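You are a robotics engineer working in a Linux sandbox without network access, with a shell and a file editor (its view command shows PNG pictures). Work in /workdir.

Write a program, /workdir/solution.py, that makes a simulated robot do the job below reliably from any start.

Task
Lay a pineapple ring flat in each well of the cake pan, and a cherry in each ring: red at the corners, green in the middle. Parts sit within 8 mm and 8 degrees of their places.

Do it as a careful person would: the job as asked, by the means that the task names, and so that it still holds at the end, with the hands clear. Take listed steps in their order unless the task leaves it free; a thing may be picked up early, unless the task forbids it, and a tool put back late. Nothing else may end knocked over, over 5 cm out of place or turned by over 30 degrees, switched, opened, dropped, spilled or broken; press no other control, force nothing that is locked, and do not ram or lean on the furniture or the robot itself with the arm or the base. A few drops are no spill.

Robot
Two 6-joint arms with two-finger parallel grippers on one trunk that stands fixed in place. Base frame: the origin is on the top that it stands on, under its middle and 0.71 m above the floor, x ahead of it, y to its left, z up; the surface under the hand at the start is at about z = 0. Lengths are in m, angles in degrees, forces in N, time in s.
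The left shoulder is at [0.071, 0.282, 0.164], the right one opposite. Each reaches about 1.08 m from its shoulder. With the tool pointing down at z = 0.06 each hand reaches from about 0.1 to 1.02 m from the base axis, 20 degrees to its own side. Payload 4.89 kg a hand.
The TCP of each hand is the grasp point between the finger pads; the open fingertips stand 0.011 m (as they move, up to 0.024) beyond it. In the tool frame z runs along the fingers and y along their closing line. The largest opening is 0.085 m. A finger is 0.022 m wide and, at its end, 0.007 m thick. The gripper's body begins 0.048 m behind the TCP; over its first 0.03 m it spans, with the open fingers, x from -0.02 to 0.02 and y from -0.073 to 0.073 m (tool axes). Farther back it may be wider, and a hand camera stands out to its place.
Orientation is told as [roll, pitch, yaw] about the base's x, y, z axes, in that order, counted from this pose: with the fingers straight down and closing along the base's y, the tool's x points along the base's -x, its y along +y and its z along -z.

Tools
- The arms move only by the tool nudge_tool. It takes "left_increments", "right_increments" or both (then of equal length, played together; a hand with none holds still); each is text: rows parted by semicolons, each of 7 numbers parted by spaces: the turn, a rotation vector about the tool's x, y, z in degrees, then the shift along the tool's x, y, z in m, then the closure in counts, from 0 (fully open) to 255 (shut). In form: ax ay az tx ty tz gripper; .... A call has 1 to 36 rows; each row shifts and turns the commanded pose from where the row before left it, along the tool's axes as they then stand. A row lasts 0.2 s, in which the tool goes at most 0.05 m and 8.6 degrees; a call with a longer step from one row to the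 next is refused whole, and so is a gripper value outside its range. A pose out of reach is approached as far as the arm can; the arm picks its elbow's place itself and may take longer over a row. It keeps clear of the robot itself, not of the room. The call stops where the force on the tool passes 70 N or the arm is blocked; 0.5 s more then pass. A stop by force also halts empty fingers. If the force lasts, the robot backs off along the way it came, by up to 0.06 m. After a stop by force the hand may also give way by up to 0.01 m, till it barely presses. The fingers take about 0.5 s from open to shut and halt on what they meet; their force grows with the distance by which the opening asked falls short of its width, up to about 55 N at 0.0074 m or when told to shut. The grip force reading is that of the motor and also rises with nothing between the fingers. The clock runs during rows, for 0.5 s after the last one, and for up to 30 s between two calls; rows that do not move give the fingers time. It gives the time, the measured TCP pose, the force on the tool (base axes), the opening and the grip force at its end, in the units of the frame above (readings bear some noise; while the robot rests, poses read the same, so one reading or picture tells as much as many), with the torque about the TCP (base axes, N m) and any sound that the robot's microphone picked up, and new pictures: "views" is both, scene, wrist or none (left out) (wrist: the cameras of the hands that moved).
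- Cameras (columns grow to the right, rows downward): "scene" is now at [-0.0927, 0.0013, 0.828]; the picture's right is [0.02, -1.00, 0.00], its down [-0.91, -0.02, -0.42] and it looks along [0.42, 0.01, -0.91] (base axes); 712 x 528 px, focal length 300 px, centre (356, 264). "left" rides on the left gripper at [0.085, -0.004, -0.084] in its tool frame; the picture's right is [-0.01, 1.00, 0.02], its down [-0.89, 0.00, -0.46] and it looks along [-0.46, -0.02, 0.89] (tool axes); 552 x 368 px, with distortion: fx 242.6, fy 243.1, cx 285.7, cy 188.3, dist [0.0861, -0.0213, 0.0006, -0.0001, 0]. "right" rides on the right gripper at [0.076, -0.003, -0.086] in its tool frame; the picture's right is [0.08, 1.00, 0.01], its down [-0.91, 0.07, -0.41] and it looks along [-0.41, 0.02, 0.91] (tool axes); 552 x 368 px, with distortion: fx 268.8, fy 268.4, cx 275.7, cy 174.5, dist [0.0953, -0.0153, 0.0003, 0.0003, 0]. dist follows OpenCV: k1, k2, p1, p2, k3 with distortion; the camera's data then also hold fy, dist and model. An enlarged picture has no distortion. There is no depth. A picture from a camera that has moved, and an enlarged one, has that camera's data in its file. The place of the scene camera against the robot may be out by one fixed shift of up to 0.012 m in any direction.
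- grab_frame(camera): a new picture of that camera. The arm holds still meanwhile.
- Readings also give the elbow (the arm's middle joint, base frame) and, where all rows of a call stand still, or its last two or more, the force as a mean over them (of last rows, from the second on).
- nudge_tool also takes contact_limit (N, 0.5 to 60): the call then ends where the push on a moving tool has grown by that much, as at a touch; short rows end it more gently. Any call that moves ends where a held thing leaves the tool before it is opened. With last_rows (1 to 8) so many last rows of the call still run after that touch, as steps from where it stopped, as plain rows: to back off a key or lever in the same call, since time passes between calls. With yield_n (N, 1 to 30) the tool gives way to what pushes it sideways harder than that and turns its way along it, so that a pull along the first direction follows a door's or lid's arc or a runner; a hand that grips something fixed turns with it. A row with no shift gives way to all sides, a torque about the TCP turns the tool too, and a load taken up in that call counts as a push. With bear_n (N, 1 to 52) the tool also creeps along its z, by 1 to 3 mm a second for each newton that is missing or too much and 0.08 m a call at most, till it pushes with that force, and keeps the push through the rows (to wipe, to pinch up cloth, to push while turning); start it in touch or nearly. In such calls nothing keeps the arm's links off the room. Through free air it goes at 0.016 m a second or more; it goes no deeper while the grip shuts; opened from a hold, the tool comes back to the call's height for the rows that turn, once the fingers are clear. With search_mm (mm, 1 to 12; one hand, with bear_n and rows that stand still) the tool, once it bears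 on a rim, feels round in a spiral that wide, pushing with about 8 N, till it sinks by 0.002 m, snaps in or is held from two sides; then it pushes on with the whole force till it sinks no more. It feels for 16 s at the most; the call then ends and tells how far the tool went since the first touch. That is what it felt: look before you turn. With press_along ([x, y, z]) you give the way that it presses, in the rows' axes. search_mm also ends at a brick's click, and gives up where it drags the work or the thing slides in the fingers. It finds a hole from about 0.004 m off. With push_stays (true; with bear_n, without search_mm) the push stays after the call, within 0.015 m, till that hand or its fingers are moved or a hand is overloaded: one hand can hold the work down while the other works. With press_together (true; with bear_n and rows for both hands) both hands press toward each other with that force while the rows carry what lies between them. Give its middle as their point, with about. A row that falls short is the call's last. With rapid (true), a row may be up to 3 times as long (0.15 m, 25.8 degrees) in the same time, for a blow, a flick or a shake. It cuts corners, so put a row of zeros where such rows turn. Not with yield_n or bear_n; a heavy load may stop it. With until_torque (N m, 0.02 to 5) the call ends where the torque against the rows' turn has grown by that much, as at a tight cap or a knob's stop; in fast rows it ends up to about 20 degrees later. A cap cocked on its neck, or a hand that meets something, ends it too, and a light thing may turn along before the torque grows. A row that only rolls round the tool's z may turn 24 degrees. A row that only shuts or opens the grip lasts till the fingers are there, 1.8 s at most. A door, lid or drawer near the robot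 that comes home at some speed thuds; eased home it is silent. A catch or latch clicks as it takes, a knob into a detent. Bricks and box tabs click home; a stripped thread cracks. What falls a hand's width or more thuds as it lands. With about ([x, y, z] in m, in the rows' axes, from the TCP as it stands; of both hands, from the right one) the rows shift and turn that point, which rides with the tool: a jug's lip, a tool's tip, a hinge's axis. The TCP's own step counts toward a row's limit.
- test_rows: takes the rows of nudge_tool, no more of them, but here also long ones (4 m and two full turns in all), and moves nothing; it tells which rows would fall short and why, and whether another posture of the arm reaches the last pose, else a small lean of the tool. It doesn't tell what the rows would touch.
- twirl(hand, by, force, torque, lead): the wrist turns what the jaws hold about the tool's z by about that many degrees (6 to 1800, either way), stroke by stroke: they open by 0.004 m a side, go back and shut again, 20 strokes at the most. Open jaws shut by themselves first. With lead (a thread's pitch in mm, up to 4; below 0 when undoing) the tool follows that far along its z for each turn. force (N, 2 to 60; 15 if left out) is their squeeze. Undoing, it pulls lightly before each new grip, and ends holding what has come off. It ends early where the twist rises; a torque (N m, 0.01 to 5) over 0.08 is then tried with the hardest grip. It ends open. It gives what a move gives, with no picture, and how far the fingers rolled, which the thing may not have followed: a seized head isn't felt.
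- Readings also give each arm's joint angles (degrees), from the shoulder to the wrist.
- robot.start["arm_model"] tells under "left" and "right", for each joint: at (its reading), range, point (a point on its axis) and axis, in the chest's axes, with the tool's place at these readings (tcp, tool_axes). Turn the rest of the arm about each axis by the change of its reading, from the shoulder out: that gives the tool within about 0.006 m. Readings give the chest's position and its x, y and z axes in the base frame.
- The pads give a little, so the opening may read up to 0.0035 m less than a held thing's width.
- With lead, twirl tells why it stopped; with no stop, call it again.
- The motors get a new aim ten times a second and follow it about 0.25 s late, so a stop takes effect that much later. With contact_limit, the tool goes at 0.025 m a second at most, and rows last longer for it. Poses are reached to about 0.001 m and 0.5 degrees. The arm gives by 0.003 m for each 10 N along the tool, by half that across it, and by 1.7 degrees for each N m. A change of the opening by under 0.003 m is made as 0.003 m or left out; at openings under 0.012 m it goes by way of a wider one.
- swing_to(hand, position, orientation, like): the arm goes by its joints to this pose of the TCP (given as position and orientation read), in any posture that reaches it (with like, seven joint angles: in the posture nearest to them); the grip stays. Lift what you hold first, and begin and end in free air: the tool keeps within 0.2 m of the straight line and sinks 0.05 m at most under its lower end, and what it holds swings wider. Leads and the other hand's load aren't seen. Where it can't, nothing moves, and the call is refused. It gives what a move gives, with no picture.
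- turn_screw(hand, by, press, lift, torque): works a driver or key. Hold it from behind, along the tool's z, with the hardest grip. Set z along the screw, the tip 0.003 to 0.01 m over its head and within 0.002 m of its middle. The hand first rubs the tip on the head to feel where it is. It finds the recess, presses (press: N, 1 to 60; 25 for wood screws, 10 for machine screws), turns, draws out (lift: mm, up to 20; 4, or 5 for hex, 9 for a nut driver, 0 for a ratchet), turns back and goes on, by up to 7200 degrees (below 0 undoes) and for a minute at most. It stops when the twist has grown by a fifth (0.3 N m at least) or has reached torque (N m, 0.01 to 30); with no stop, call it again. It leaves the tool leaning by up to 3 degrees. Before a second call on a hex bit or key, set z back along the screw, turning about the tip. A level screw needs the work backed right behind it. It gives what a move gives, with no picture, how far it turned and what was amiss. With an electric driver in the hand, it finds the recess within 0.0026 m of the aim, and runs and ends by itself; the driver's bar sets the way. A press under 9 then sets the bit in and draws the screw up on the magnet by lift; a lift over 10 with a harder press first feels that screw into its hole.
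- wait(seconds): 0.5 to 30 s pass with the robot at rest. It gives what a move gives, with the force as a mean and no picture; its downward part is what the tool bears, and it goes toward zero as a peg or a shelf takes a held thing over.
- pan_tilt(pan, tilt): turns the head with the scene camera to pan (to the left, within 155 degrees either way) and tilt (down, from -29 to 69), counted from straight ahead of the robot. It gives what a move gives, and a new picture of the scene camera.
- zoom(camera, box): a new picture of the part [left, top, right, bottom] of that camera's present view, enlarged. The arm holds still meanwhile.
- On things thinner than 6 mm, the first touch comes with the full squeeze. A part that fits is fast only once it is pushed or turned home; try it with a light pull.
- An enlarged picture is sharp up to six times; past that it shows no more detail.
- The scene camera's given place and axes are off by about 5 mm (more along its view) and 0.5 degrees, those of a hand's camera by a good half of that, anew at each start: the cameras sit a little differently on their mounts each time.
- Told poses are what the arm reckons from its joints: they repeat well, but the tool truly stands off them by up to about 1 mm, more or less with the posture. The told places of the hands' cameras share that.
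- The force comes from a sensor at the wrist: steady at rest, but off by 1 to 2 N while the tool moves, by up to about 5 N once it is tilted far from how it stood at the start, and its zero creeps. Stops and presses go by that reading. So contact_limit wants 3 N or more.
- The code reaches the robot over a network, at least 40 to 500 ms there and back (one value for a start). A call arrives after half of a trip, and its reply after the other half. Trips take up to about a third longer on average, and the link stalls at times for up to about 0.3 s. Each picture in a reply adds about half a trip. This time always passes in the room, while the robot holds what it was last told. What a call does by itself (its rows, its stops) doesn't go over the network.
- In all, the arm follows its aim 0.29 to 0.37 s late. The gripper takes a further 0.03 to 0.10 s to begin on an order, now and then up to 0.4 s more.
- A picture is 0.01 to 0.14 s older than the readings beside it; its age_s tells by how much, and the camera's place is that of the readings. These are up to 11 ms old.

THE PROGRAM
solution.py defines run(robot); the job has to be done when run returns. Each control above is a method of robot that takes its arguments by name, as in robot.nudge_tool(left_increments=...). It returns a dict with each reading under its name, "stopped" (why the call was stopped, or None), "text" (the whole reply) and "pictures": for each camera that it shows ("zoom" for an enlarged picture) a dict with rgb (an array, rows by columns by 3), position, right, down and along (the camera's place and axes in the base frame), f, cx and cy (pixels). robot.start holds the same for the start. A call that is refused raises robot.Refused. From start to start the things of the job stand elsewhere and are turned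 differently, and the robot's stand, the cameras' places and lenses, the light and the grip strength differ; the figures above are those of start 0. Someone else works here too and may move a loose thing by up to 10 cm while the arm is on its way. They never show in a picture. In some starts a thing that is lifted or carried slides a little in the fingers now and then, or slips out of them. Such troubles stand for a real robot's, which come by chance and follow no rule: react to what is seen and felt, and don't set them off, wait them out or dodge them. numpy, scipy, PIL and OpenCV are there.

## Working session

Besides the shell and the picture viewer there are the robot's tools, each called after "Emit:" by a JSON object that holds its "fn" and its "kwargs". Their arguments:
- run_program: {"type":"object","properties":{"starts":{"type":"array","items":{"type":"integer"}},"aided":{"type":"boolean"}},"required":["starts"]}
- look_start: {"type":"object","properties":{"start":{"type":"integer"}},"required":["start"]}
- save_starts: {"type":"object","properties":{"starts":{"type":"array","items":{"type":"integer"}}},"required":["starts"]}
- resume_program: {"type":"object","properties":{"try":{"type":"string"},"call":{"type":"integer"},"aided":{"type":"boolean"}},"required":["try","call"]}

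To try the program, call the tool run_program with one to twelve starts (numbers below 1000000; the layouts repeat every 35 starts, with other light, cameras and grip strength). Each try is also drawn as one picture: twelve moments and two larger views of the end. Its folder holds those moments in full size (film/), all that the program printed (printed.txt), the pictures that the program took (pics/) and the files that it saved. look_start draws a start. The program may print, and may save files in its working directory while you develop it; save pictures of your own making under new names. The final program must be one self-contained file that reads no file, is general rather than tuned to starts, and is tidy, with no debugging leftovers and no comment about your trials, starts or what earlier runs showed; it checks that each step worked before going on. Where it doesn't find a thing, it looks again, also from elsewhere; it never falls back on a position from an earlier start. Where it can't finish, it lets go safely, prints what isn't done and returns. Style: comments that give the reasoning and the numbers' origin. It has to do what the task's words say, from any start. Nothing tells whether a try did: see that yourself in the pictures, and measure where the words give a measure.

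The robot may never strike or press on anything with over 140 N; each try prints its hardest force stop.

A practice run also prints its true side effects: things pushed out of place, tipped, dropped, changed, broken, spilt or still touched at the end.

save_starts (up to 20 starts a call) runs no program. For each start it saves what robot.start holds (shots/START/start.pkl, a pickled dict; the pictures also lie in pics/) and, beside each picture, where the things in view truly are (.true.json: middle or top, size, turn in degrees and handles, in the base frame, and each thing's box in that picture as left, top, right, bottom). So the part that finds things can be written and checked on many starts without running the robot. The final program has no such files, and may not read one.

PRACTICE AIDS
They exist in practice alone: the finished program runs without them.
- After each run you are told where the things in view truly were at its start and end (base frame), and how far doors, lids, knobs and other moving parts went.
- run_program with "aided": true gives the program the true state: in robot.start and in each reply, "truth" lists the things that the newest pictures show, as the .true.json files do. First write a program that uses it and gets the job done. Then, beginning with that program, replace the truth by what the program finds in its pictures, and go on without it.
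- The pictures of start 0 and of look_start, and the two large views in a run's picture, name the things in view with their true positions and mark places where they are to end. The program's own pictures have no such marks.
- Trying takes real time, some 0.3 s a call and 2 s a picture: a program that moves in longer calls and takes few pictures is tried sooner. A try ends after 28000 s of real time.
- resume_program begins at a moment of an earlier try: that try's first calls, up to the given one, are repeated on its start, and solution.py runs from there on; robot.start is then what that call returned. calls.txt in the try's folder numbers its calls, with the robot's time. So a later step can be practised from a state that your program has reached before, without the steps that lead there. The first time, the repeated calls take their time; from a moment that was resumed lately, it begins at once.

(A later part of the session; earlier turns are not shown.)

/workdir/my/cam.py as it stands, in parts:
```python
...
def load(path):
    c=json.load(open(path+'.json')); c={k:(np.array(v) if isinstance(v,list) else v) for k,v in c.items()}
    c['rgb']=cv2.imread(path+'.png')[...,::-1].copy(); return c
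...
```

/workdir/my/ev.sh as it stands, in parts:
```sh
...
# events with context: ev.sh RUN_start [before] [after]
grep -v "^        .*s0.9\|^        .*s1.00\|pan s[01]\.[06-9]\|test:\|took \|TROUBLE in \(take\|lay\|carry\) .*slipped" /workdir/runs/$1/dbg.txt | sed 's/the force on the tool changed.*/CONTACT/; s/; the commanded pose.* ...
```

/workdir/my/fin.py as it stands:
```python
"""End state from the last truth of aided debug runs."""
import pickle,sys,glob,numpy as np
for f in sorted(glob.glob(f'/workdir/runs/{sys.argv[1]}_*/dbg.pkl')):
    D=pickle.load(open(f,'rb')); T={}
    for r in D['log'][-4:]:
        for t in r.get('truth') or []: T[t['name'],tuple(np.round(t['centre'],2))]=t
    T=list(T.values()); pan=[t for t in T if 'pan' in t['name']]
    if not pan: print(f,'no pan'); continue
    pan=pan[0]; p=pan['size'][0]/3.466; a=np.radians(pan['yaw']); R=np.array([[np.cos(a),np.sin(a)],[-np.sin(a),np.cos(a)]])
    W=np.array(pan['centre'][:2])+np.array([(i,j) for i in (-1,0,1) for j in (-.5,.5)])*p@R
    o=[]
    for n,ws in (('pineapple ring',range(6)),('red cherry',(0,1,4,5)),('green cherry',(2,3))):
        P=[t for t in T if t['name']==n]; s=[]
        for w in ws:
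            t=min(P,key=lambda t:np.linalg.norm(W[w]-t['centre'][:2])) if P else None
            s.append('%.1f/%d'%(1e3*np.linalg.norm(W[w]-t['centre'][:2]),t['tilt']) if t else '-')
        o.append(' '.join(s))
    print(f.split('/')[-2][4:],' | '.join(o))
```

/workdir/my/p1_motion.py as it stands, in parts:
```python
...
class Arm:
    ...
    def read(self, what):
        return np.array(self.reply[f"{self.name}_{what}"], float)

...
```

Emit:
{"fn": "run_program", "kwargs": {"starts": [166,167,168,169,170,171,172,173,174,3,142,165], "aided": true}}

```text
start 166: the program ran to its end; ended at 739 s after 339 calls; force stops 0; side effects: none; picture: runs/023_start166/film.png
truly, at the start (base frame, m): grey cake pan middle [0.296, 0.051, 0.01], turned 96.0 degrees; pineapple ring middle [0.192, 0.436, 0.005], turned 91.0 degrees; pineapple ring middle [0.193, 0.348, 0.005], turned 138.0 degrees; pineapple ring middle [0.276, 0.438, 0.005], turned -175.0 degrees; pineapple ring middle [0.278, 0.349, 0.005], turned -128.0 degrees; pineapple ring middle [0.361, 0.439, 0.005], turned -81.0 degrees; pineapple ring middle [0.362, 0.35, 0.005], turned -34.0 degrees; red cherry middle [0.415, -0.223, 0.008], turned 156.0 degrees; red cherry middle [0.337, -0.288, 0.008], turned 163.0 degrees; red cherry middle [0.454, -0.283, 0.008], turned 69.0 degrees; red cherry middle [0.365, -0.248, 0.008], turned -39.0 degrees; cake leaflet middle [0.567, 0.084, 0.119], turned -81.0 degrees; small steel tray middle [0.386, -0.272, -0.001], turned -84.0 degrees; large steel tray middle [0.277, 0.393, -0.001], turned -89.0 degrees
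truly, at the end (base frame, m): grey cake pan middle [0.296, 0.051, 0.01], turned 96.0 degrees; pineapple ring middle [0.24, 0.14, 0.005], turned 76.0 degrees; pineapple ring middle [0.343, 0.056, 0.005], turned 107.0 degrees; pineapple ring middle [0.333, 0.15, 0.005], turned -176.0 degrees; pineapple ring middle [0.351, -0.037, 0.005], turned -128.0 degrees; pineapple ring middle [0.251, 0.047, 0.005], turned -82.0 degrees; pineapple ring middle [0.258, -0.046, 0.005], turned -35.0 degrees; red cherry middle [0.24, 0.141, 0.008], turned 158.0 degrees; green cherry middle [0.25, 0.047, 0.008], turned -48.0 degrees; red cherry middle [0.258, -0.046, 0.008], turned 165.0 degrees; red cherry middle [0.352, -0.037, 0.008], turned 43.0 degrees; green cherry middle [0.342, 0.057, 0.008], turned 72.0 degrees; red cherry middle [0.335, 0.151, 0.008], turned -39.0 degrees
Looking again: a red cherry is not where it was
Done: each well holds its ring and its cherry.

start 167: the program ran to its end; ended at 776 s after 364 calls; force stops 0; side effects: none; picture: runs/023_start167/film.png
truly, at the start (base frame, m): grey cake pan middle [0.269, 0.011, 0.007], turned 83.0 degrees; pineapple ring middle [0.241, 0.381, 0.002], turned 89.0 degrees; pineapple ring middle [0.24, 0.284, 0.002], turned 136.0 degrees; pineapple ring middle [0.342, 0.38, 0.002], turned -177.0 degrees; pineapple ring middle [0.341, 0.283, 0.002], turned -130.0 degrees; pineapple ring middle [0.444, 0.378, 0.002], turned -83.0 degrees; pineapple ring middle [0.442, 0.282, 0.002], turned -36.0 degrees; red cherry middle [0.333, -0.299, 0.005], turned -179.0 degrees; green cherry middle [0.185, -0.343, 0.005], turned 33.0 degrees; red cherry middle [0.284, -0.376, 0.005], turned 30.0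 degrees; red cherry middle [0.215, -0.285, 0.005], turned -157.0 degrees; green cherry middle [0.238, -0.362, 0.005], turned -41.0 degrees; red cherry middle [0.276, -0.295, 0.005], turned 174.0 degrees; lid middle [0.692, 0.226, 0.102], turned -5.0 degrees; tea tin middle [0.692, 0.226, 0.05], turned -5.0 degrees; lid middle [0.641, 0.464, 0.102], turned -108.0 degrees
truly, at the end (base frame, m): grey cake pan middle [0.269, 0.011, 0.007], turned 83.0 degrees; pineapple ring middle [0.318, 0.005, 0.002], turned 90.0 degrees; pineapple ring middle [0.206, -0.084, 0.002], turned 135.0 degrees; pineapple ring middle [0.229, 0.119, 0.002], turned 168.0 degrees; pineapple ring middle [0.302, -0.097, 0.002], turned -128.0 degrees; pineapple ring middle [0.331, 0.106, 0.002], turned -84.0 degrees; pineapple ring middle [0.219, 0.015, 0.002], turned -35.0 degrees; red cherry middle [0.331, 0.106, 0.005], turned -179.0 degrees; green cherry middle [0.32, 0.004, 0.005], turned -39.0 degrees; red cherry middle [0.304, -0.097, 0.005], turned 86.0 degrees; red cherry middle [0.231, 0.119, 0.005], turned -156.0 degrees; green cherry middle [0.22, 0.015, 0.005], turned -42.0 degrees; red cherry middle [0.208, -0.084, 0.005], turned 173.0 degrees
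Looking again: a red cherry is not where it was
Done: each well holds its ring and its cherry.

start 168: the program ran to its end; ended at 702 s after 313 calls; force stops 0; side effects: none; picture: runs/023_start168/film.png
truly, at the start (base frame, m): grey cake pan middle [0.357, 0.039, 0.01], turned 118.0 degrees; pineapple ring middle [0.26, 0.364, 0.004], turned 146.0 degrees; pineapple ring middle [0.34, 0.484, 0.004], turned -167.0 degrees; pineapple ring middle [0.357, 0.38, 0.004], turned -120.0 degrees; pineapple ring middle [0.438, 0.499, 0.004], turned -73.0 degrees; pineapple ring middle [0.454, 0.395, 0.004], turned -26.0 degrees; red cherry middle [0.372, -0.255, 0.007], turned -74.0 degrees; green cherry middle [0.347, -0.336, 0.007], turned -58.0 degrees; red cherry middle [0.212, -0.319, 0.007], turned 37.0 degrees; red cherry middle [0.278, -0.326, 0.007], turned -92.0 degrees; green cherry middle [0.244, -0.28, 0.007], turned 166.0 degrees; red cherry middle [0.285, -0.274, 0.007], turned 52.0 degrees; lid middle [0.575, -0.247, 0.094], turned 118.0 degrees; spice jar middle [0.575, -0.247, 0.046], turned 118.0 degrees; cake leaflet middle [0.611, 0.117, 0.128], turned -78.0 degrees; large steel tray middle [0.349, 0.432, -0.003], turned -81.0 degrees
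truly, at the end (base frame, m): grey cake pan middle [0.357, 0.039, 0.01], turned 118.0 degrees; pineapple ring middle [0.354, 0.153, 0.004], turned 99.0 degrees; pineapple ring middle [0.312, 0.015, 0.004], turned 146.0 degrees; pineapple ring middle [0.265, 0.104, 0.004], turned -166.0 degrees; pineapple ring middle [0.361, -0.075, 0.004], turned -120.0 degrees; pineapple ring middle [0.401, 0.063, 0.004], turned -74.0 degrees; pineapple ring middle [0.451, -0.026, 0.004], turned -25.0 degrees; red cherry middle [0.354, 0.152, 0.007], turned -72.0 degrees; green cherry middle [0.312, 0.015, 0.007], turned -58.0 degrees; red cherry middle [0.361, -0.075, 0.007], turned 39.0 degrees; red cherry middle [0.451, -0.026, 0.007], turned -91.0 degrees; green cherry middle [0.403, 0.063, 0.007], turned 165.0 degrees; red cherry middle [0.264, 0.104, 0.007], turned 54.0 degrees
truly, parts that move: microwave start button slides from 0 (shut) to 2 (open) mm: -0 at the start, -0 to -0 on the way, -0 at the end
Done: each well holds its ring and its cherry.

start 169: the program ran to its end; ended at 853 s after 377 calls; force stops 0; side effects: none; picture: runs/023_start169/film.png
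truly, at the start (base frame, m): grey cake pan middle [0.265, -0.03, 0.006], turned -4.0 degrees; pineapple ring middle [0.16, 0.243, 0.001], turned 110.0 degrees; pineapple ring middle [0.189, 0.162, 0.001], turned 157.0 degrees; pineapple ring middle [0.25, 0.275, 0.001], turned -156.0 degrees; pineapple ring middle [0.28, 0.194, 0.001], turned -109.0 degrees; pineapple ring middle [0.341, 0.307, 0.001], turned -62.0 degrees; pineapple ring middle [0.37, 0.227, 0.001], turned -15.0 degrees; red cherry middle [0.221, -0.248, 0.003], turned -52.0 degrees; green cherry middle [0.306, -0.283, 0.003], turned 177.0 degrees; red cherry middle [0.235, -0.316, 0.003], turned -27.0 degrees; red cherry middle [0.265, -0.301, 0.003], turned 34.0 degrees; green cherry middle [0.272, -0.254, 0.003], turned -144.0 degrees; red cherry middle [0.335, -0.249, 0.003], turned -139.0 degrees; lid middle [0.42, -0.262, 0.081], turned 122.0 degrees; spice jar middle [0.42, -0.262, 0.038], turned 122.0 degrees; cake leaflet middle [0.594, -0.061, 0.124], turned -86.0 degrees
truly, at the end (base frame, m): grey cake pan middle [0.266, -0.028, 0.006], turned -5.0 degrees; pineapple ring middle [0.261, -0.073, 0.001], turned 110.0 degrees; pineapple ring middle [0.352, -0.082, 0.001], turned 157.0 degrees; pineapple ring middle [0.36, 0.011, 0.001], turned -158.0 degrees; pineapple ring middle [0.167, -0.065, 0.001], turned -109.0 degrees; pineapple ring middle [0.269, 0.019, 0.001], turned -65.0 degrees; pineapple ring middle [0.171, 0.027, 0.001], turned -16.0 degrees; red cherry middle [0.361, 0.01, 0.003], turned -52.0 degrees; green cherry middle [0.261, -0.074, 0.003], turned 176.0 degrees; red cherry middle [0.35, -0.082, 0.003], turned -27.0 degrees; red cherry middle [0.168, -0.066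, 0.003], turned 34.0 degrees; green cherry middle [0.269, 0.018, 0.003], turned -144.0 degrees; red cherry middle [0.172, 0.026, 0.003], turned 176.0 degrees
Looking again: stopped in row 2 (left hand): the held thing left the tool; the commanded pose is now the measured one
Done: each well holds its ring and its cherry.

start 170: the program ran to its end; ended at 774 s after 322 calls; force stops 0; side effects: none; picture: runs/023_start170/film.png
truly, at the start (base frame, m): grey cake pan middle [0.366, -0.04, 0.015], turned -19.0 degrees; pineapple ring middle [0.372, 0.393, 0.01], turned 83.0 degrees; pineapple ring middle [0.361, 0.299, 0.01], turned 130.0 degrees; pineapple ring middle [0.475, 0.38, 0.01], turned 177.0 degrees; pineapple ring middle [0.464, 0.286, 0.01], turned -136.0 degrees; pineapple ring middle [0.578, 0.367, 0.01], turned -89.0 degrees; pineapple ring middle [0.567, 0.273, 0.01], turned -42.0 degrees; red cherry middle [0.338, -0.415, 0.013], turned 148.0 degrees; red cherry middle [0.413, -0.333, 0.013], turned 146.0 degrees; red cherry middle [0.362, -0.302, 0.013], turned -75.0 degrees; large steel tray middle [0.47, 0.333, 0.004], turned -97.0 degrees; cake leaflet middle [0.679, -0.029, 0.132], turned -92.0 degrees; lid middle [0.398, 0.531, 0.099], turned -97.0 degrees; spice jar middle [0.398, 0.531, 0.052], turned -97.0 degrees; small steel tray middle [0.331, -0.344, 0.004], turned -126.0 degrees
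truly, at the end (base frame, m): grey cake pan middle [0.366, -0.04, 0.015], turned -20.0 degrees; pineapple ring middle [0.472, -0.028, 0.01], turned 83.0 degrees; pineapple ring middle [0.439, -0.118, 0.01], turned 131.0 degrees; pineapple ring middle [0.294, 0.035, 0.01], turned 178.0 degrees; pineapple ring middle [0.261, -0.055, 0.01], turned -135.0 degrees; pineapple ring middle [0.382, 0.004, 0.01], turned -119.0 degrees; pineapple ring middle [0.349, -0.086, 0.01], turned -43.0 degrees; red cherry middle [0.293, 0.036, 0.013], turned -46.0 degrees; green cherry middle [0.35, -0.086, 0.013], turned 73.0 degrees; red cherry middle [0.439, -0.117, 0.013], turned 150.0 degrees; red cherry middle [0.261, -0.056, 0.013], turned 72.0 degrees; green cherry middle [0.382, 0.003, 0.013], turned -26.0 degrees; red cherry middle [0.473, -0.028, 0.013], turned -73.0 degrees
Looking again: a red cherry is not where it was
Done: each well holds its ring and its cherry.

start 171: the program ran to its end; ended at 850 s after 344 calls; force stops 0; side effects: none; picture: runs/023_start171/film.png
truly, at the start (base frame, m): grey cake pan middle [0.391, -0.071, 0.013], turned -88.0 degrees; pineapple ring middle [0.199, 0.292, 0.008], turned 91.0 degrees; pineapple ring middle [0.202, 0.188, 0.008], turned 138.0 degrees; pineapple ring middle [0.303, 0.294, 0.008], turned -175.0 degrees; pineapple ring middle [0.306, 0.19, 0.008], turned -128.0 degrees; pineapple ring middle [0.408, 0.296, 0.008], turned -81.0 degrees; pineapple ring middle [0.41, 0.193, 0.008], turned -34.0 degrees; red cherry middle [0.403, -0.351, 0.011], turned -68.0 degrees; green cherry middle [0.253, -0.381, 0.011], turned -168.0 degrees; red cherry middle [0.241, -0.415, 0.011], turned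 113.0 degrees; red cherry middle [0.317, -0.427, 0.011], turned -115.0 degrees; green cherry middle [0.374, -0.451, 0.011], turned 98.0 degrees; red cherry middle [0.329, -0.38, 0.011], turned -36.0 degrees; cake leaflet middle [0.635, -0.021, 0.132], turned -87.0 degrees; stoneware crock middle [0.516, -0.578, 0.055], turned -42.0 degrees; small steel tray middle [0.325, -0.404, 0.002], turned -97.0 degrees
truly, at the end (base frame, m): grey cake pan middle [0.392, -0.071, 0.013], turned -88.0 degrees; pineapple ring middle [0.339, 0.026, 0.008], turned 91.0 degrees; pineapple ring middle [0.441, -0.068, 0.008], turned 137.0 degrees; pineapple ring middle [0.432, 0.031, 0.008], turned -174.0 degrees; pineapple ring middle [0.347, -0.169, 0.008], turned -127.0 degrees; pineapple ring middle [0.342, -0.071, 0.008], turned -96.0 degrees; pineapple ring middle [0.444, -0.167, 0.008], turned -49.0 degrees; red cherry middle [0.432, 0.032, 0.011], turned -71.0 degrees; green cherry middle [0.441, -0.068, 0.011], turned -165.0 degrees; red cherry middle [0.443, -0.166, 0.011], turned 158.0 degrees; red cherry middle [0.347, -0.169, 0.011], turned -116.0 degrees; green cherry middle [0.341, -0.072, 0.011], turned 99.0 degrees; red cherry middle [0.339, 0.027, 0.011], turned -35.0 degrees
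Looking again: a red cherry is not where it was
Done: each well holds its ring and its cherry.

start 172: the program ran to its end; ended at 826 s after 332 calls; force stops 0; side effects: none; picture: runs/023_start172/film.png
truly, at the start (base frame, m): grey cake pan middle [0.368, -0.12, 0.016], turned -78.0 degrees; pineapple ring middle [0.177, 0.247, 0.011], turned 100.0 degrees; pineapple ring middle [0.196, 0.148, 0.011], turned 147.0 degrees; pineapple ring middle [0.283, 0.267, 0.011], turned -166.0 degrees; pineapple ring middle [0.302, 0.167, 0.011], turned -119.0 degrees; pineapple ring middle [0.39, 0.286, 0.011], turned -72.0 degrees; pineapple ring middle [0.408, 0.187, 0.011], turned -25.0 degrees; red cherry middle [0.456, -0.405, 0.014], turned 79.0 degrees; green cherry middle [0.377, -0.418, 0.014], turned -128.0 degrees; green cherry middle [0.445, -0.48, 0.014], turned 132.0 degrees; red cherry middle [0.413, -0.493, 0.014], turned 78.0 degrees; lid middle [0.758, -0.456, 0.114], turned -113.0 degrees; tea tin middle [0.758, -0.456, 0.06], turned -113.0 degrees; cake leaflet middle [0.644, -0.066, 0.141], turned -89.0 degrees; small steel tray middle [0.384, -0.465, 0.004], turned -88.0 degrees; large steel tray middle [0.293, 0.217, 0.004], turned -80.0 degrees
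truly, at the end (base frame, m): grey cake pan middle [0.368, -0.12, 0.016], turned -78.0 degrees; pineapple ring middle [0.303, -0.037, 0.01], turned 102.0 degrees; pineapple ring middle [0.414, -0.112, 0.01], turned 147.0 degrees; pineapple ring middle [0.395, -0.017, 0.01], turned -165.0 degrees; pineapple ring middle [0.341, -0.225, 0.01], turned -118.0 degrees; pineapple ring middle [0.322, -0.131, 0.01], turned -71.0 degrees; pineapple ring middle [0.435, -0.202, 0.01], turned -24.0 degrees; red cherry middle [0.302, -0.037, 0.013], turned 103.0 degrees; green cherry middle [0.414, -0.113, 0.013], turned -126.0 degrees; red cherry middle [0.395, -0.016, 0.013], turned -12.0 degrees; red cherry middle [0.435, -0.202, 0.013], turned -9.0 degrees; green cherry middle [0.321, -0.131, 0.013], turned 133.0 degrees; red cherry middle [0.341, -0.225, 0.013], turned 79.0 degrees
Looking again: a red cherry is not where it was
Done: each well holds its ring and its cherry.

start 173: the program ran to its end; ended at 765 s after 334 calls; force stops 0; side effects: none; picture: runs/023_start173/film.png
truly, at the start (base frame, m): grey cake pan middle [0.324, -0.075, 0.006], turned -155.0 degrees; pineapple ring middle [0.201, 0.216, 0.001], turned 118.0 degrees; pineapple ring middle [0.243, 0.135, 0.001], turned 165.0 degrees; pineapple ring middle [0.282, 0.258, 0.001], turned -148.0 degrees; pineapple ring middle [0.324, 0.177, 0.001], turned -101.0 degrees; pineapple ring middle [0.362, 0.3, 0.001], turned -54.0 degrees; pineapple ring middle [0.404, 0.219, 0.001], turned -7.0 degrees; red cherry middle [0.374, -0.316, 0.004], turned 176.0 degrees; green cherry middle [0.307, -0.291, 0.004], turned -155.0 degrees; red cherry middle [0.384, -0.271, 0.004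], turned 115.0 degrees; red cherry middle [0.25, -0.347, 0.004], turned -163.0 degrees; green cherry middle [0.275, -0.289, 0.004], turned -18.0 degrees; red cherry middle [0.335, -0.333, 0.004], turned 104.0 degrees; lid middle [0.482, -0.228, 0.085], turned -46.0 degrees; spice jar middle [0.482, -0.228, 0.041], turned -46.0 degrees; lid middle [0.724, -0.299, 0.085], turned 171.0 degrees
truly, at the end (base frame, m): grey cake pan middle [0.324, -0.075, 0.006], turned -155.0 degrees; pineapple ring middle [0.224, -0.07, 0.001], turned 117.0 degrees; pineapple ring middle [0.261, -0.156, 0.001], turned 165.0 degrees; pineapple ring middle [0.305, -0.035, 0.001], turned -149.0 degrees; pineapple ring middle [0.342, -0.115, 0.001], turned -103.0 degrees; pineapple ring middle [0.386, 0.002, 0.001], turned -100.0 degrees; pineapple ring middle [0.425, -0.077, 0.001], turned -7.0 degrees; red cherry middle [0.261, -0.155, 0.004], turned 179.0 degrees; green cherry middle [0.343, -0.115, 0.004], turned -155.0 degrees; red cherry middle [0.385, 0.001, 0.004], turned 116.0 degrees; red cherry middle [0.225, -0.07, 0.004], turned -164.0 degrees; green cherry middle [0.306, -0.035, 0.004], turned -19.0 degrees; red cherry middle [0.424, -0.079, 0.004], turned 95.0 degrees
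Done: each well holds its ring and its cherry.

start 174: the program ran to its end; ended at 862 s after 328 calls; force stops 0; side effects: none; picture: runs/023_start174/film.png
truly, at the start (base frame, m): grey cake pan middle [0.271, 0.044, 0.012], turned -38.0 degrees; pineapple ring middle [0.292, 0.437, 0.005], turned 90.0 degrees; pineapple ring middle [0.293, 0.344, 0.005], turned 137.0 degrees; pineapple ring middle [0.388, 0.437, 0.005], turned -176.0 degrees; pineapple ring middle [0.388, 0.345, 0.005], turned -129.0 degrees; pineapple ring middle [0.483, 0.438, 0.005], turned -82.0 degrees; pineapple ring middle [0.484, 0.345, 0.005], turned -35.0 degrees; red cherry middle [0.302, -0.244, 0.009], turned -170.0 degrees; green cherry middle [0.366, -0.317, 0.009], turned 6.0 degrees; red cherry middle [0.277, -0.343, 0.009], turned 30.0 degrees; red cherry middle [0.415, -0.337, 0.009], turned -18.0 degrees; green cherry middle [0.363, -0.282, 0.009], turned 165.0 degrees; red cherry middle [0.427, -0.3, 0.009], turned 56.0 degrees; cake leaflet middle [0.638, 0.004, 0.137], turned -90.0 degrees; large steel tray middle [0.388, 0.391, -0.002], turned -90.0 degrees; tumbler middle [0.639, 0.52, 0.042], turned -41.0 degrees
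truly, at the end (base frame, m): grey cake pan middle [0.271, 0.044, 0.012], turned -38.0 degrees; pineapple ring middle [0.154, 0.067, 0.006], turned 90.0 degrees; pineapple ring middle [0.322, -0.064, 0.006], turned 137.0 degrees; pineapple ring middle [0.305, 0.086, 0.006], turned -176.0 degrees; pineapple ring middle [0.239, 0.002, 0.006], turned -129.0 degrees; pineapple ring middle [0.219, 0.153, 0.006], turned 113.0 degrees; pineapple ring middle [0.388, 0.019, 0.006], turned -34.0 degrees; red cherry middle [0.22, 0.153, 0.009], turned -169.0 degrees; green cherry middle [0.239, 0.001, 0.009], turned 5.0 degrees; red cherry middle [0.322, -0.063, 0.009], turned 12.0 degrees; red cherry middle [0.389, 0.02, 0.009], turned -20.0 degrees; green cherry middle [0.305, 0.087, 0.009], turned 166.0 degrees; red cherry middle [0.155, 0.068, 0.009], turned -5.0 degrees
Looking again: a red cherry is not where it was
Done: each well holds its ring and its cherry.

start 3: the program ran to its end; ended at 836 s after 333 calls; force stops 0; side effects: none; picture: runs/023_start3/film.png
truly, at the start (base frame, m): grey cake pan middle [0.243, -0.016, 0.005], turned -161.0 degrees; pineapple ring middle [0.066, 0.252, 0.001], turned 115.0 degrees; pineapple ring middle [0.103, 0.173, 0.001], turned 162.0 degrees; pineapple ring middle [0.141, 0.287, 0.001], turned -151.0 degrees; pineapple ring middle [0.178, 0.207, 0.001], turned -104.0 degrees; pineapple ring middle [0.216, 0.322, 0.001], turned -57.0 degrees; pineapple ring middle [0.253, 0.242, 0.001], turned -10.0 degrees; red cherry middle [0.277, -0.333, 0.003], turned 35.0 degrees; green cherry middle [0.203, -0.269, 0.003], turned 137.0 degrees; red cherry middle [0.306, -0.258, 0.003], turned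 -68.0 degrees; red cherry middle [0.338, -0.312, 0.003], turned 65.0 degrees; green cherry middle [0.226, -0.348, 0.003], turned 166.0 degrees; red cherry middle [0.244, -0.255, 0.003], turned -159.0 degrees; cake leaflet middle [0.495, 0.102, 0.125], turned -75.0 degrees; lid middle [0.333, -0.447, 0.093], turned 145.0 degrees; small steel tray middle [0.278, -0.292, -0.006], turned -63.0 degrees
truly, at the end (base frame, m): grey cake pan middle [0.243, -0.016, 0.005], turned -161.0 degrees; pineapple ring middle [0.138, -0.002, 0.0], turned 115.0 degrees; pineapple ring middle [0.167, -0.092, 0.0], turned 162.0 degrees; pineapple ring middle [0.317, 0.059, 0.0], turned -151.0 degrees; pineapple ring middle [0.348, -0.03, 0.0], turned -105.0 degrees; pineapple ring middle [0.229, 0.028, 0.0], turned -57.0 degrees; pineapple ring middle [0.259, -0.06, 0.0], turned -15.0 degrees; red cherry middle [0.349, -0.03, 0.003], turned 110.0 degrees; green cherry middle [0.229, 0.029, 0.003], turned 136.0 degrees; red cherry middle [0.138, -0.002, 0.003], turned -68.0 degrees; red cherry middle [0.167, -0.092, 0.003], turned 65.0 degrees; green cherry middle [0.258, -0.061, 0.003], turned 165.0 degrees; red cherry middle [0.318, 0.058, 0.003], turned -159.0 degrees
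Done: each well holds its ring and its cherry.

start 142: the program ran to its end; ended at 820 s after 337 calls; force stops 0; side effects: none; picture: runs/023_start142/film.png
truly, at the start (base frame, m): grey cake pan middle [0.219, -0.085, 0.013], turned 48.0 degrees; pineapple ring middle [0.218, 0.288, 0.008], turned 76.0 degrees; pineapple ring middle [0.197, 0.207, 0.008], turned 123.0 degrees; pineapple ring middle [0.299, 0.267, 0.008], turned 170.0 degrees; pineapple ring middle [0.279, 0.187, 0.008], turned -143.0 degrees; pineapple ring middle [0.38, 0.246, 0.008], turned -96.0 degrees; pineapple ring middle [0.36, 0.166, 0.008], turned -49.0 degrees; red cherry middle [0.237, -0.312, 0.01], turned 117.0 degrees; green cherry middle [0.292, -0.41, 0.01], turned -125.0 degrees; red cherry middle [0.271, -0.383, 0.01], turned 37.0 degrees; green cherry middle [0.303, -0.322, 0.01], turned -57.0 degrees; red cherry middle [0.332, -0.352, 0.01], turned 22.0 degrees; lid middle [0.372, -0.549, 0.087], turned -22.0 degrees; cake leaflet middle [0.507, -0.105, 0.126], turned -102.0 degrees; apricot jam jar middle [0.372, -0.549, 0.044], turned -22.0 degrees; small steel tray middle [0.289, -0.345, 0.002], turned -123.0 degrees
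truly, at the end (base frame, m): grey cake pan middle [0.219, -0.085, 0.013], turned 48.0 degrees; pineapple ring middle [0.189, -0.057, 0.008], turned 75.0 degrees; pineapple ring middle [0.131, -0.119, 0.008], turned 123.0 degrees; pineapple ring middle [0.308, -0.049, 0.008], turned 124.0 degrees; pineapple ring middle [0.196, -0.177, 0.008], turned -143.0 degrees; pineapple ring middle [0.243, 0.005, 0.008], turned -96.0 degrees; pineapple ring middle [0.251, -0.114, 0.008], turned -49.0 degrees; red cherry middle [0.307, -0.048, 0.01], turned 162.0 degrees; green cherry middle [0.251, -0.114, 0.01], turned -126.0 degrees; red cherry middle [0.243, 0.006, 0.01], turned 168.0 degrees; red cherry middle [0.13, -0.118, 0.01], turned 123.0 degrees; green cherry middle [0.189, -0.056, 0.01], turned -59.0 degrees; red cherry middle [0.197, -0.177, 0.01], turned 82.0 degrees
truly, parts that move: microwave time dial turns from 0 (shut) to 330 (open) degrees: 0 at the start, 0 to 0 on the way, 0 at the end; microwave start button slides from 0 (shut) to 2 (open) mm: -0 at the start, -0 to -0 on the way, -0 at the end
Done: each well holds its ring and its cherry.

start 165: the program ran to its end; ended at 775 s after 319 calls; force stops 0; side effects: none; picture: runs/023_start165/film.png
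truly, at the start (base frame, m): grey cake pan middle [0.359, -0.116, 0.014], turned -170.0 degrees; pineapple ring middle [0.146, 0.222, 0.009], turned 120.0 degrees; pineapple ring middle [0.196, 0.134, 0.009], turned 167.0 degrees; pineapple ring middle [0.227, 0.268, 0.009], turned -146.0 degrees; pineapple ring middle [0.277, 0.18, 0.009], turned -99.0 degrees; pineapple ring middle [0.309, 0.315, 0.009], turned -52.0 degrees; pineapple ring middle [0.359, 0.226, 0.009], turned -5.0 degrees; red cherry middle [0.493, -0.395, 0.012], turned 120.0 degrees; green cherry middle [0.605, -0.315, 0.012], turned 35.0 degrees; red cherry middle [0.558, -0.28, 0.012], turned 64.0 degrees; red cherry middle [0.547, -0.355, 0.012], turned 132.0 degrees; green cherry middle [0.472, -0.364, 0.012], turned 52.0 degrees; red cherry middle [0.518, -0.33, 0.012], turned 137.0 degrees; lid middle [0.672, -0.458, 0.096], turned 158.0 degrees; cake leaflet middle [0.636, 0.069, 0.134], turned -78.0 degrees; spice jar middle [0.672, -0.458, 0.05], turned 158.0 degrees
truly, at the end (base frame, m): grey cake pan middle [0.359, -0.116, 0.014], turned -170.0 degrees; pineapple ring middle [0.442, -0.053, 0.009], turned 120.0 degrees; pineapple ring middle [0.458, -0.144, 0.009], turned 166.0 degrees; pineapple ring middle [0.26, -0.087, 0.009], turned 93.0 degrees; pineapple ring middle [0.275, -0.179, 0.009], turned -100.0 degrees; pineapple ring middle [0.35, -0.07, 0.009], turned 8.0 degrees; pineapple ring middle [0.366, -0.16, 0.009], turned -6.0 degrees; red cherry middle [0.457, -0.144, 0.012], turned 119.0 degrees; green cherry middle [0.35, -0.069, 0.012], turned 63.0 degrees; red cherry middle [0.26, -0.087, 0.012], turned 63.0 degrees; red cherry middle [0.274, -0.178, 0.012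], turned 130.0 degrees; green cherry middle [0.366, -0.159, 0.012], turned 69.0 degrees; red cherry middle [0.442, -0.053, 0.012], turned 136.0 degrees
Done: each well holds its ring and its cherry.
```

```bash
cd /workdir/my; python3 fin.py 023; grep -H "TROUBLE\|SOUND\|left the tool\|SHORT\|CENTRED" ../runs/023_*/dbg.txt | cut -c9-150; grep -v "^        \|test:" ../runs/023_start169/dbg.txt | sed 's/the force on the tool changed.*/CONTACT/' | grep -B16 -A6 "left the tool" | cut -c1-200
```

```text
start142 2.6/0 0.9/0 1.4/0 1.1/0 2.6/0 0.9/0 | 3.4/0 2.3/0 3.0/0 1.2/0 | 1.4/0 1.5/0
start165 1.5/0 1.4/0 1.1/0 1.8/0 0.4/0 1.9/0 | 1.5/0 1.7/0 0.4/0 2.2/0 | 1.8/0 2.7/0
start166 1.3/0 1.5/0 0.5/0 1.7/0 1.2/0 1.0/0 | 0.3/0 1.5/0 3.1/0 1.9/0 | 1.2/0 1.0/0
start167 5.1/0 1.1/0 1.1/0 2.2/0 1.0/0 2.7/0 | 3.2/0 1.7/0 1.0/0 1.6/0 | 1.2/0 2.4/0
start168 2.3/0 1.9/0 0.6/0 0.7/0 1.5/0 0.4/0 | 2.3/0 1.9/0 0.5/0 1.3/0 | 1.6/0 0.7/0
start169 3.1/0 7.1/0 1.4/0 1.4/0 2.0/0 2.3/0 | 2.0/0 6.0/0 4.0/0 1.0/0 | 1.0/0 1.0/0
start170 3.0/0 1.4/0 2.0/0 0.2/0 1.8/0 1.5/0 | 4.0/0 0.8/0 0.9/0 2.5/0 | 1.8/0 1.2/0
start171 1.5/0 6.0/0 2.1/0 1.3/0 1.2/0 0.3/0 | 2.4/0 6.6/0 1.2/0 1.4/0 | 2.4/0 1.3/0
start172 1.2/0 0.4/0 1.2/0 1.9/0 2.3/0 1.3/0 | 0.2/0 1.3/0 2.3/0 1.3/0 | 1.3/0 2.9/0
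start173 1.3/0 1.3/0 0.5/0 1.0/0 2.3/0 2.8/0 | 2.6/0 1.3/0 2.5/0 1.9/0 | 1.0/0 0.5/0
start174 0.8/0 2.1/0 0.7/0 1.3/0 0.8/0 1.6/0 | 0.6/0 1.8/0 0.2/0 1.7/0 | 1.4/0 1.8/0
start3 0.6/0 1.1/0 1.3/0 0.8/0 1.1/0 2.8/0 | 1.8/0 2.1/0 1.1/0 2.8/0 | 1.4/0 0.7/0
023_start142/dbg.txt: 550.6   STOP stopped in row 4 (right hand): the held thing left the tool; the commanded pose is now the measured one
023_start142/dbg.txt: 550.6 TROUBLE in check pic 65 a red cherry slipped out
023_start166/dbg.txt: 485.4 TROUBLE in find_again pic 69 a red cherry is not where it was
023_start167/dbg.txt: 485.2 TROUBLE in find_again pic 70 a red cherry is not where it was
023_start169/dbg.txt:  84.4   STOP stopped in row 2 (left hand): the held thing left the tool; the commanded pose is now the measured one
023_start169/dbg.txt:  84.4 TROUBLE in calibrate_camera pic 14 stopped in row 2 (left hand): the held thing left the tool; the commanded pose 
023_start170/dbg.txt: 471.9 TROUBLE in find_again pic 63 a red cherry is not where it was
023_start171/dbg.txt: 127.3 TROUBLE in check pic 17 a pineapple ring slipped out
023_start171/dbg.txt: 557.5 TROUBLE in find_again pic 72 a red cherry is not where it was
023_start172/dbg.txt: 372.4 TROUBLE in find_again pic 52 a red cherry is not where it was
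023_start174/dbg.txt: 571.2 TROUBLE in find_again pic 69 a red cherry is not where it was
023_start3/dbg.txt: 229.5   STOP stopped in row 4 (left hand): the held thing left the tool; the commanded pose is now the measured one
023_start3/dbg.txt: 236.2   STOP stopped in row 5 (left hand): the held thing left the tool; the commanded pose is now the measured one
  51.7   STOP stopped in row 9 (right hand): CONTACT
  51.7   touch 20.2 F [-0.1 -0.3  0.8] miss [0.1, 0.2, 23.1] lean 0.0 depth 29.5
  53.9 cal right [-2.0, -0.7, -3.2, 4.8, 1.1, 0.5] pan [265.4, -29.8, 20.2] yaw176.0 pitch93.1 err [0.4, -0.8, -0.8] sugar 0.00
  83.5   STOP stopped in row 11 (left hand): CONTACT
  83.5   touch 21.0 F [ 0.1 -0.4  0.9] miss [0.4, -0.4, 19.9] lean 0.0 depth 29.5
  84.4   STOP stopped in row 2 (left hand): the held thing left the tool; the commanded pose is now the measured one
  84.4 TROUBLE in calibrate_camera pic 14 stopped in row 2 (left hand): the held thing left the tool; the commanded pose is now the measured one
 148.2   STOP stopped in row 13 (right hand): CONTACT
 148.2   touch 20.2 F [ 0.  -0.4 -0.1] miss [0.2, 0.6, 19.6] lean 0.0 depth 29.5
 150.5 cal right [-1.3, -0.5, -3.1, 2.9, 4.0, -3.9] pan [265.6, -29.4, 20.2] yaw175.6 pitch93.0 err [-0.4, -1.4, -0.8] sugar 0.00
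 180.4   STOP stopped in row 12 (left hand): CONTACT
 180.4   touch 20.8 F [-0.2  0.7  2.4] miss [-0.4, -0.3, 18.9] lean 0.0 depth 29.5
 182.8 cal left [1.2, 0.2, -4.5, 3.7, -1.2, -1.2] pan [266.3, -27.9, 20.8] yaw175.6 pitch92.9 err [0.3, 0.1, -0.2] sugar 0.00
```

```bash
cd /workdir/my; f(){ grep -v "test:" ../runs/023_start$1/dbg.txt | sed 's/the force on the tool changed.*/CONTACT/' | grep -A$3 "PLAN ring well $2" | cut -c1-200; tail -14 ../runs/023_start$1/dbg.txt | grep "seat $2"; }; f 169 1 15; echo; f 171 1 15; echo; f 167 0 15; grep -h "laid ring" ../runs/02[23]*/dbg.txt | awk '{print $(NF-2)}' | sort -n | tail -22 | tr '\n' ' '
```

```text
 182.8 PLAN ring well 1 left take [0.19, 0.162, 0.061, -45.0, 0.0] lay [-45.0, 0.0] aside 0.0 clr 10.0 tests 25
 202.3   seen pic 30 ring [191.3, 159.7, -2.4] r29.2 h13.1 tilt0.0 s0.94 err [2.3, -2.3, -3.4] ttilt 0
 204.5   seen pic 31 ring [191.7, 159.3, -2.4] r29.3 h13.1 tilt0.0 s0.84 err [2.7, -2.7, -3.4] ttilt 0
 208.0   STOP stopped in row 13 (left hand): CONTACT
 208.0   touch -5.1 F [-0.5 -0.2  1.5] miss [0.2, 0.1, 11.9] lean 0.0 depth 29.4
 221.4   grip 0.0563 2.7 [-0.4 -0.1  1. ] ['58.8:0.0', '58.1:0.5', '57.5:0.0', '56.8:0.5', '56.1:1.2', '55.5:2.7']
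 223.9   held pic 32 ring [191.2, 159.8, 45.9] r29.2 h13.1 tilt0.2 s0.89 err [1.2, -1.2, -2.1] ttilt 0 in hand [-0.1, -0.2, 15.5] F 3.1
 228.2   held pic 33 ring [354.3, -81.7, 46.2] r29.2 h13.1 tilt0.8 s1.00 err [1.3, -1.7, -0.8] ttilt 0 in hand [0.6, -0.1, 14.9] F 2.1
 228.2      pan s0.85 pan [266.4, -28.6, 20.5] yaw175.6 pitch92.9 err [0.4, -0.6, -0.5]
 230.2   held pic 34 ring [355.3, -82.3, 33.3] r29.2 h13.1 tilt0.7 s1.00 err [1.3, -1.3, -0.7] ttilt 0 in hand [0.6, -0.2, 14.7] F 2.5
 230.2      pan s0.79 pan [266.5, -28.7, 20.5] yaw175.6 pitch92.9 err [0.5, -0.7, -0.5]
 233.5   touch None F [ 0.2 -0.1  0.2] miss [-0.2, 0.1, 0.7] lean 0.0 depth 29.4
 238.6      pan s0.91 pan [266.5, -28.6, 20.5] yaw175.6 pitch92.9 err [0.5, -0.6, -0.5]
 238.6   seen pic 35 ring [356.1, -83.1, -2.4] r28.8 h13.1 tilt0.0 s1.00 err [2.1, -2.1, -3.4] ttilt 0
 238.6   laid ring [356.1, -83.1, -2.4] r28.8 h13.1 tilt0.0 s1.00 err [2.1, -2.1, -3.4] ttilt 0 off 1.1 seat 1
 238.6 PLAN ring well 5 left take [0.281, 0.194, 0.061, -45.0, 0.0] lay [-45.0, 0.0] aside 0.0 clr 10.0 tests 28
        ring [352.4, -81.4, 3.0] r28.2 h11.7 tilt0.0 s1.00 err [0.4, 0.6, 2.0] ttilt 0 seat 1 
        red [352.4, -81.4, 2.8] r9.9 h17.1 tilt0.0 s0.00 err [2.4, 0.6, -0.2] ttilt 0 seat 1 

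 168.1 PLAN ring well 1 left take [0.307, 0.19, 0.067, -120.0, 0.0] lay [-120.0, 0.0] aside 0.0 clr 10.0 tests 18
 173.1   seen pic 24 ring [304.4, 189.1, 4.9] r30.7 h13.6 tilt0.0 s0.87 err [0.4, -1.9, -3.1] ttilt 0
 175.4   seen pic 25 ring [304.1, 188.9, 4.9] r30.9 h13.6 tilt0.0 s0.84 err [0.1, -2.1, -3.1] ttilt 0
 179.2   STOP stopped in row 14 (left hand): CONTACT
 179.2   touch 2.1 F [-0.5  0.3  1.2] miss [0.4, -0.6, 11.9] lean 0.0 depth 30.5
 191.5   grip 0.0595 2.1 [-0.2  0.   0.5] ['62.2:1.1', '61.5:0.0', '60.8:0.1', '60.1:0.1', '59.5:2.1']
 194.0   held pic 26 ring [304.6, 190.1, 53.1] r30.8 h13.6 tilt0.6 s0.91 err [0.6, -0.9, -1.9] ttilt 0 in hand [0.8, -0.2, 15.0] F 1.9
 199.0   held pic 27 ring [347.1, -170.4, 54.6] r30.8 h13.6 tilt0.4 s0.83 err [0.1, -1.4, -1.4] ttilt 0 in hand [1.5, -0.3, 14.1] F 1.4
 199.0      pan s0.84 pan [391.6, -71.8, 28.7] yaw91.9 pitch97.8 err [0.6, -0.8, -0.3]
 201.0   held pic 28 ring [346.2, -171.5, 40.6] r30.8 h13.6 tilt0.6 s0.82 err [0.2, -1.5, -1.4] ttilt 0 in hand [1.3, -0.2, 13.7] F 2.2
 201.0      pan s0.88 pan [391.7, -72.2, 28.7] yaw91.9 pitch97.8 err [0.7, -1.2, -0.3]
 204.7   STOP stopped in row 12 (left hand): CONTACT
 204.7   touch 23.2 F [-0.5 -0.1  1.2] miss [1.1, 0.3, 0.5] lean 0.0 depth 30.5
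 211.9      pan s0.81 pan [391.2, -72.0, 28.7] yaw92.1 pitch97.8 err [0.2, -1.0, -0.3]
 211.9   seen pic 29 ring [346.7, -172.0, 4.9] r30.3 h13.6 tilt0.0 s0.98 err [-0.3, -2.0, -3.1] ttilt 0
 211.9   laid ring [346.7, -172.0, 4.9] r30.3 h13.6 tilt0.0 s0.98 err [-0.3, -2.0, -3.1] ttilt 0 off 0.9 seat 1
        ring [348.7, -170.2, 9.0] r29.8 h12.1 tilt0.0 s0.95 err [1.7, -1.2, 1.0] ttilt 0 seat 1 
        red [348.7, -170.2, 10.2] r10.5 h17.7 tilt0.0 s0.00 err [1.7, -1.2, -0.8] ttilt 0 seat 1 

 134.9 PLAN ring well 0 left take [0.342, 0.283, 0.066, -60.0, 0.0] lay [-60.0, 0.0] aside 0.0 clr 10.0 tests 16
 139.2   seen pic 21 ring [341.4, 282.4, 1.0] r31.3 h12.8 tilt0.0 s0.92 err [0.4, -0.6, -1.0] ttilt 0
 141.2   seen pic 22 ring [341.1, 282.2, 1.0] r31.4 h12.8 tilt0.0 s0.75 err [0.1, -0.8, -1.0] ttilt 0
 145.0   STOP stopped in row 15 (left hand): CONTACT
 145.0   touch -5.3 F [ 0.2 -0.1  0.7] miss [0.4, 0.1, 8.2] lean 0.0 depth 28.9
 152.3   grip 0.0619 2.1 [-0.2 -0.1 -0.7] ['63.2:0.1', '62.5:0.0', '61.8:2.1']
 154.6   held pic 23 ring [340.4, 283.2, 49.9] r31.4 h12.8 tilt0.6 s0.68 err [0.4, 0.2, 0.9] ttilt 0 in hand [1.1, 0.3, 13.5] F 2.3
 159.1   held pic 24 ring [304.7, -95.5, 49.5] r31.4 h12.8 tilt1.1 s0.71 err [-0.3, 0.5, 1.5] ttilt 0 in hand [1.4, 0.1, 12.9] F 2.3
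 159.1      pan s0.68 pan [268.6, 10.3, 23.4] yaw83.6 pitch101.5 err [-0.4, -0.7, -0.6]
 160.9   held pic 25 ring [308.2, -96.6, 36.3] r31.4 h12.8 tilt1.3 s0.66 err [0.2, 1.4, 1.3] ttilt 0 in hand [1.5, 0.1, 12.4] F 2.3
 160.9      pan s0.63 pan [269.0, 10.3, 23.4] yaw83.6 pitch101.5 err [0.0, -0.7, -0.6]
 164.0   touch None F [-0.4  0.5  0.3] miss [-0.3, -0.2, -0.3] lean 0.0 depth 28.8
 168.7      pan s0.81 pan [268.8, 10.7, 23.4] yaw83.5 pitch101.5 err [-0.2, -0.3, -0.6]
 168.7   seen pic 26 ring [308.6, -98.3, 1.0] r31.0 h12.8 tilt0.0 s0.98 err [0.6, -0.3, -1.0] ttilt 0
 168.7   laid ring [308.6, -98.3, 1.0] r31.0 h12.8 tilt0.0 s0.98 err [0.6, -0.3, -1.0] ttilt 0 off 2.5 seat 0
 168.7 PLAN ring well 3 left take [0.443, 0.282, 0.063, -60.0, 0.0] lay [-60.0, 0.0] aside 0.0 clr 10.0 tests 19
        ring [303.8, -96.7, 3.1] r30.9 h12.8 tilt0.0 s1.00 err [1.8, 0.3, 1.1] ttilt 0 seat 0 
        red [303.8, -96.7, 4.0] r10.9 h18.7 tilt0.0 s0.00 err [-0.2, 0.3, -1.0] ttilt 0 seat 0 
2.1 2.2 2.2 2.3 2.5 2.5 2.5 2.5 2.5 2.6 2.7 2.7 2.8 2.8 2.8 2.9 2.9 2.9 2.9 3.0 3.1 4.1 
```

```bash
cd /workdir/my; cat > mv.py <<'E'
"""How far each ring truly moved while its cherry was laid."""
import glob,re,pickle,sys,numpy as np
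for f in sorted(sum([glob.glob(f'/workdir/runs/{r}_*/dbg.txt') for r in sys.argv[1:]],[])):
    L=open(f).read().split('\n'); D=pickle.load(open(f[:-3]+'pkl','rb')); out=[]
    for l in L:
        m=re.search(r'PLAN (\w+) well \d (\w).* lay \[([-\d.]+), ([-\d.]+)',l)
        if m: kind=m[1]; yaw,lean=float(m[3]),float(m[4]); 
        m=re.search(r'held pic (\d+) .*err \[(.*?)\]',l)
        if m: pic=int(m[1]); herr=m[2]
        m=re.search(r'  touch (\S+) F \[(.*?)\] miss \[.*, ([-\d.]+)\]',l)
        if m: t=m
        m=re.search(r'laid (red|green) \[(.*?)\]',l)
        if m:
            p=np.array(eval(m[2]))/1e3
            def ring(i):
                T=[t for t in D['log'][i]['truth'] if t['name']=='pineapple ring']; return np.array(min(T,key=lambda t:np.linalg.norm(p-t['centre']))['centre'])
            d=(ring(pic+1)-ring(pic))*1e3
            if np.hypot(*d[:2])>20: d=(ring(pic+1)-ring(pic-1))*1e3
            c,s=np.cos(np.radians(yaw)),np.sin(np.radians(yaw))
            out.append('%.0f'%np.hypot(*d[:2]) if np.hypot(*d[:2])<2.1 or np.hypot(*d[:2])>20 else '[x%.1f y%.1f lean%d %s Fz%s miss%s]'%(d[0]*c+d[1]*s,-d[0]*s+d[1]*c,lean,t[1],t[2].split()[-1],t[3]))
    print(f.split('/')[-2],' '.join(out))
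E
python3 mv.py 022 023
```

```text
022_start144 0 0 0 0 1 0
022_start146 1 0 0 0 0 0
022_start153 1 0 1 1 0 1
022_start157 0 0 0 0 0 1
022_start158 0 0 1 0 0 1
022_start160 0 1 2 1 1 2
022_start161 1 1 1 0 0 0
022_start162 0 1 0 1 2 2
022_start163 1 1 0 0 1 0
022_start164 0 1 0 1 0 0
023_start142 0 0 0 0 1 0
023_start165 0 0 1 0 0 0
023_start166 0 0 0 0 0 0
023_start167 [x0.1 y2.2 lean20 None Fz2.5 miss-0.0] 0 0 [x1.0 y6.0 lean40 7.7 Fz2.2 miss1.0] 1 1
023_start168 1 1 1 0 [x-0.7 y2.1 lean10 None Fz2.1 miss0.5] 0
023_start169 [x-0.3 y5.1 lean40 None Fz-0.6 miss0.0] [x0.4 y2.2 lean10 None Fz1.9 miss0.4] 1 [x-1.9 y1.2 lean20 None Fz-0.4 miss1.1] 0 0
023_start170 0 0 0 0 1 0
023_start171 0 0 0 0 0 0
023_start172 0 1 0 0 0 0
023_start173 0 0 0 0 0 0
023_start174 1 0 1 0 0 0
023_start3 0 0 0 0 0 0
```

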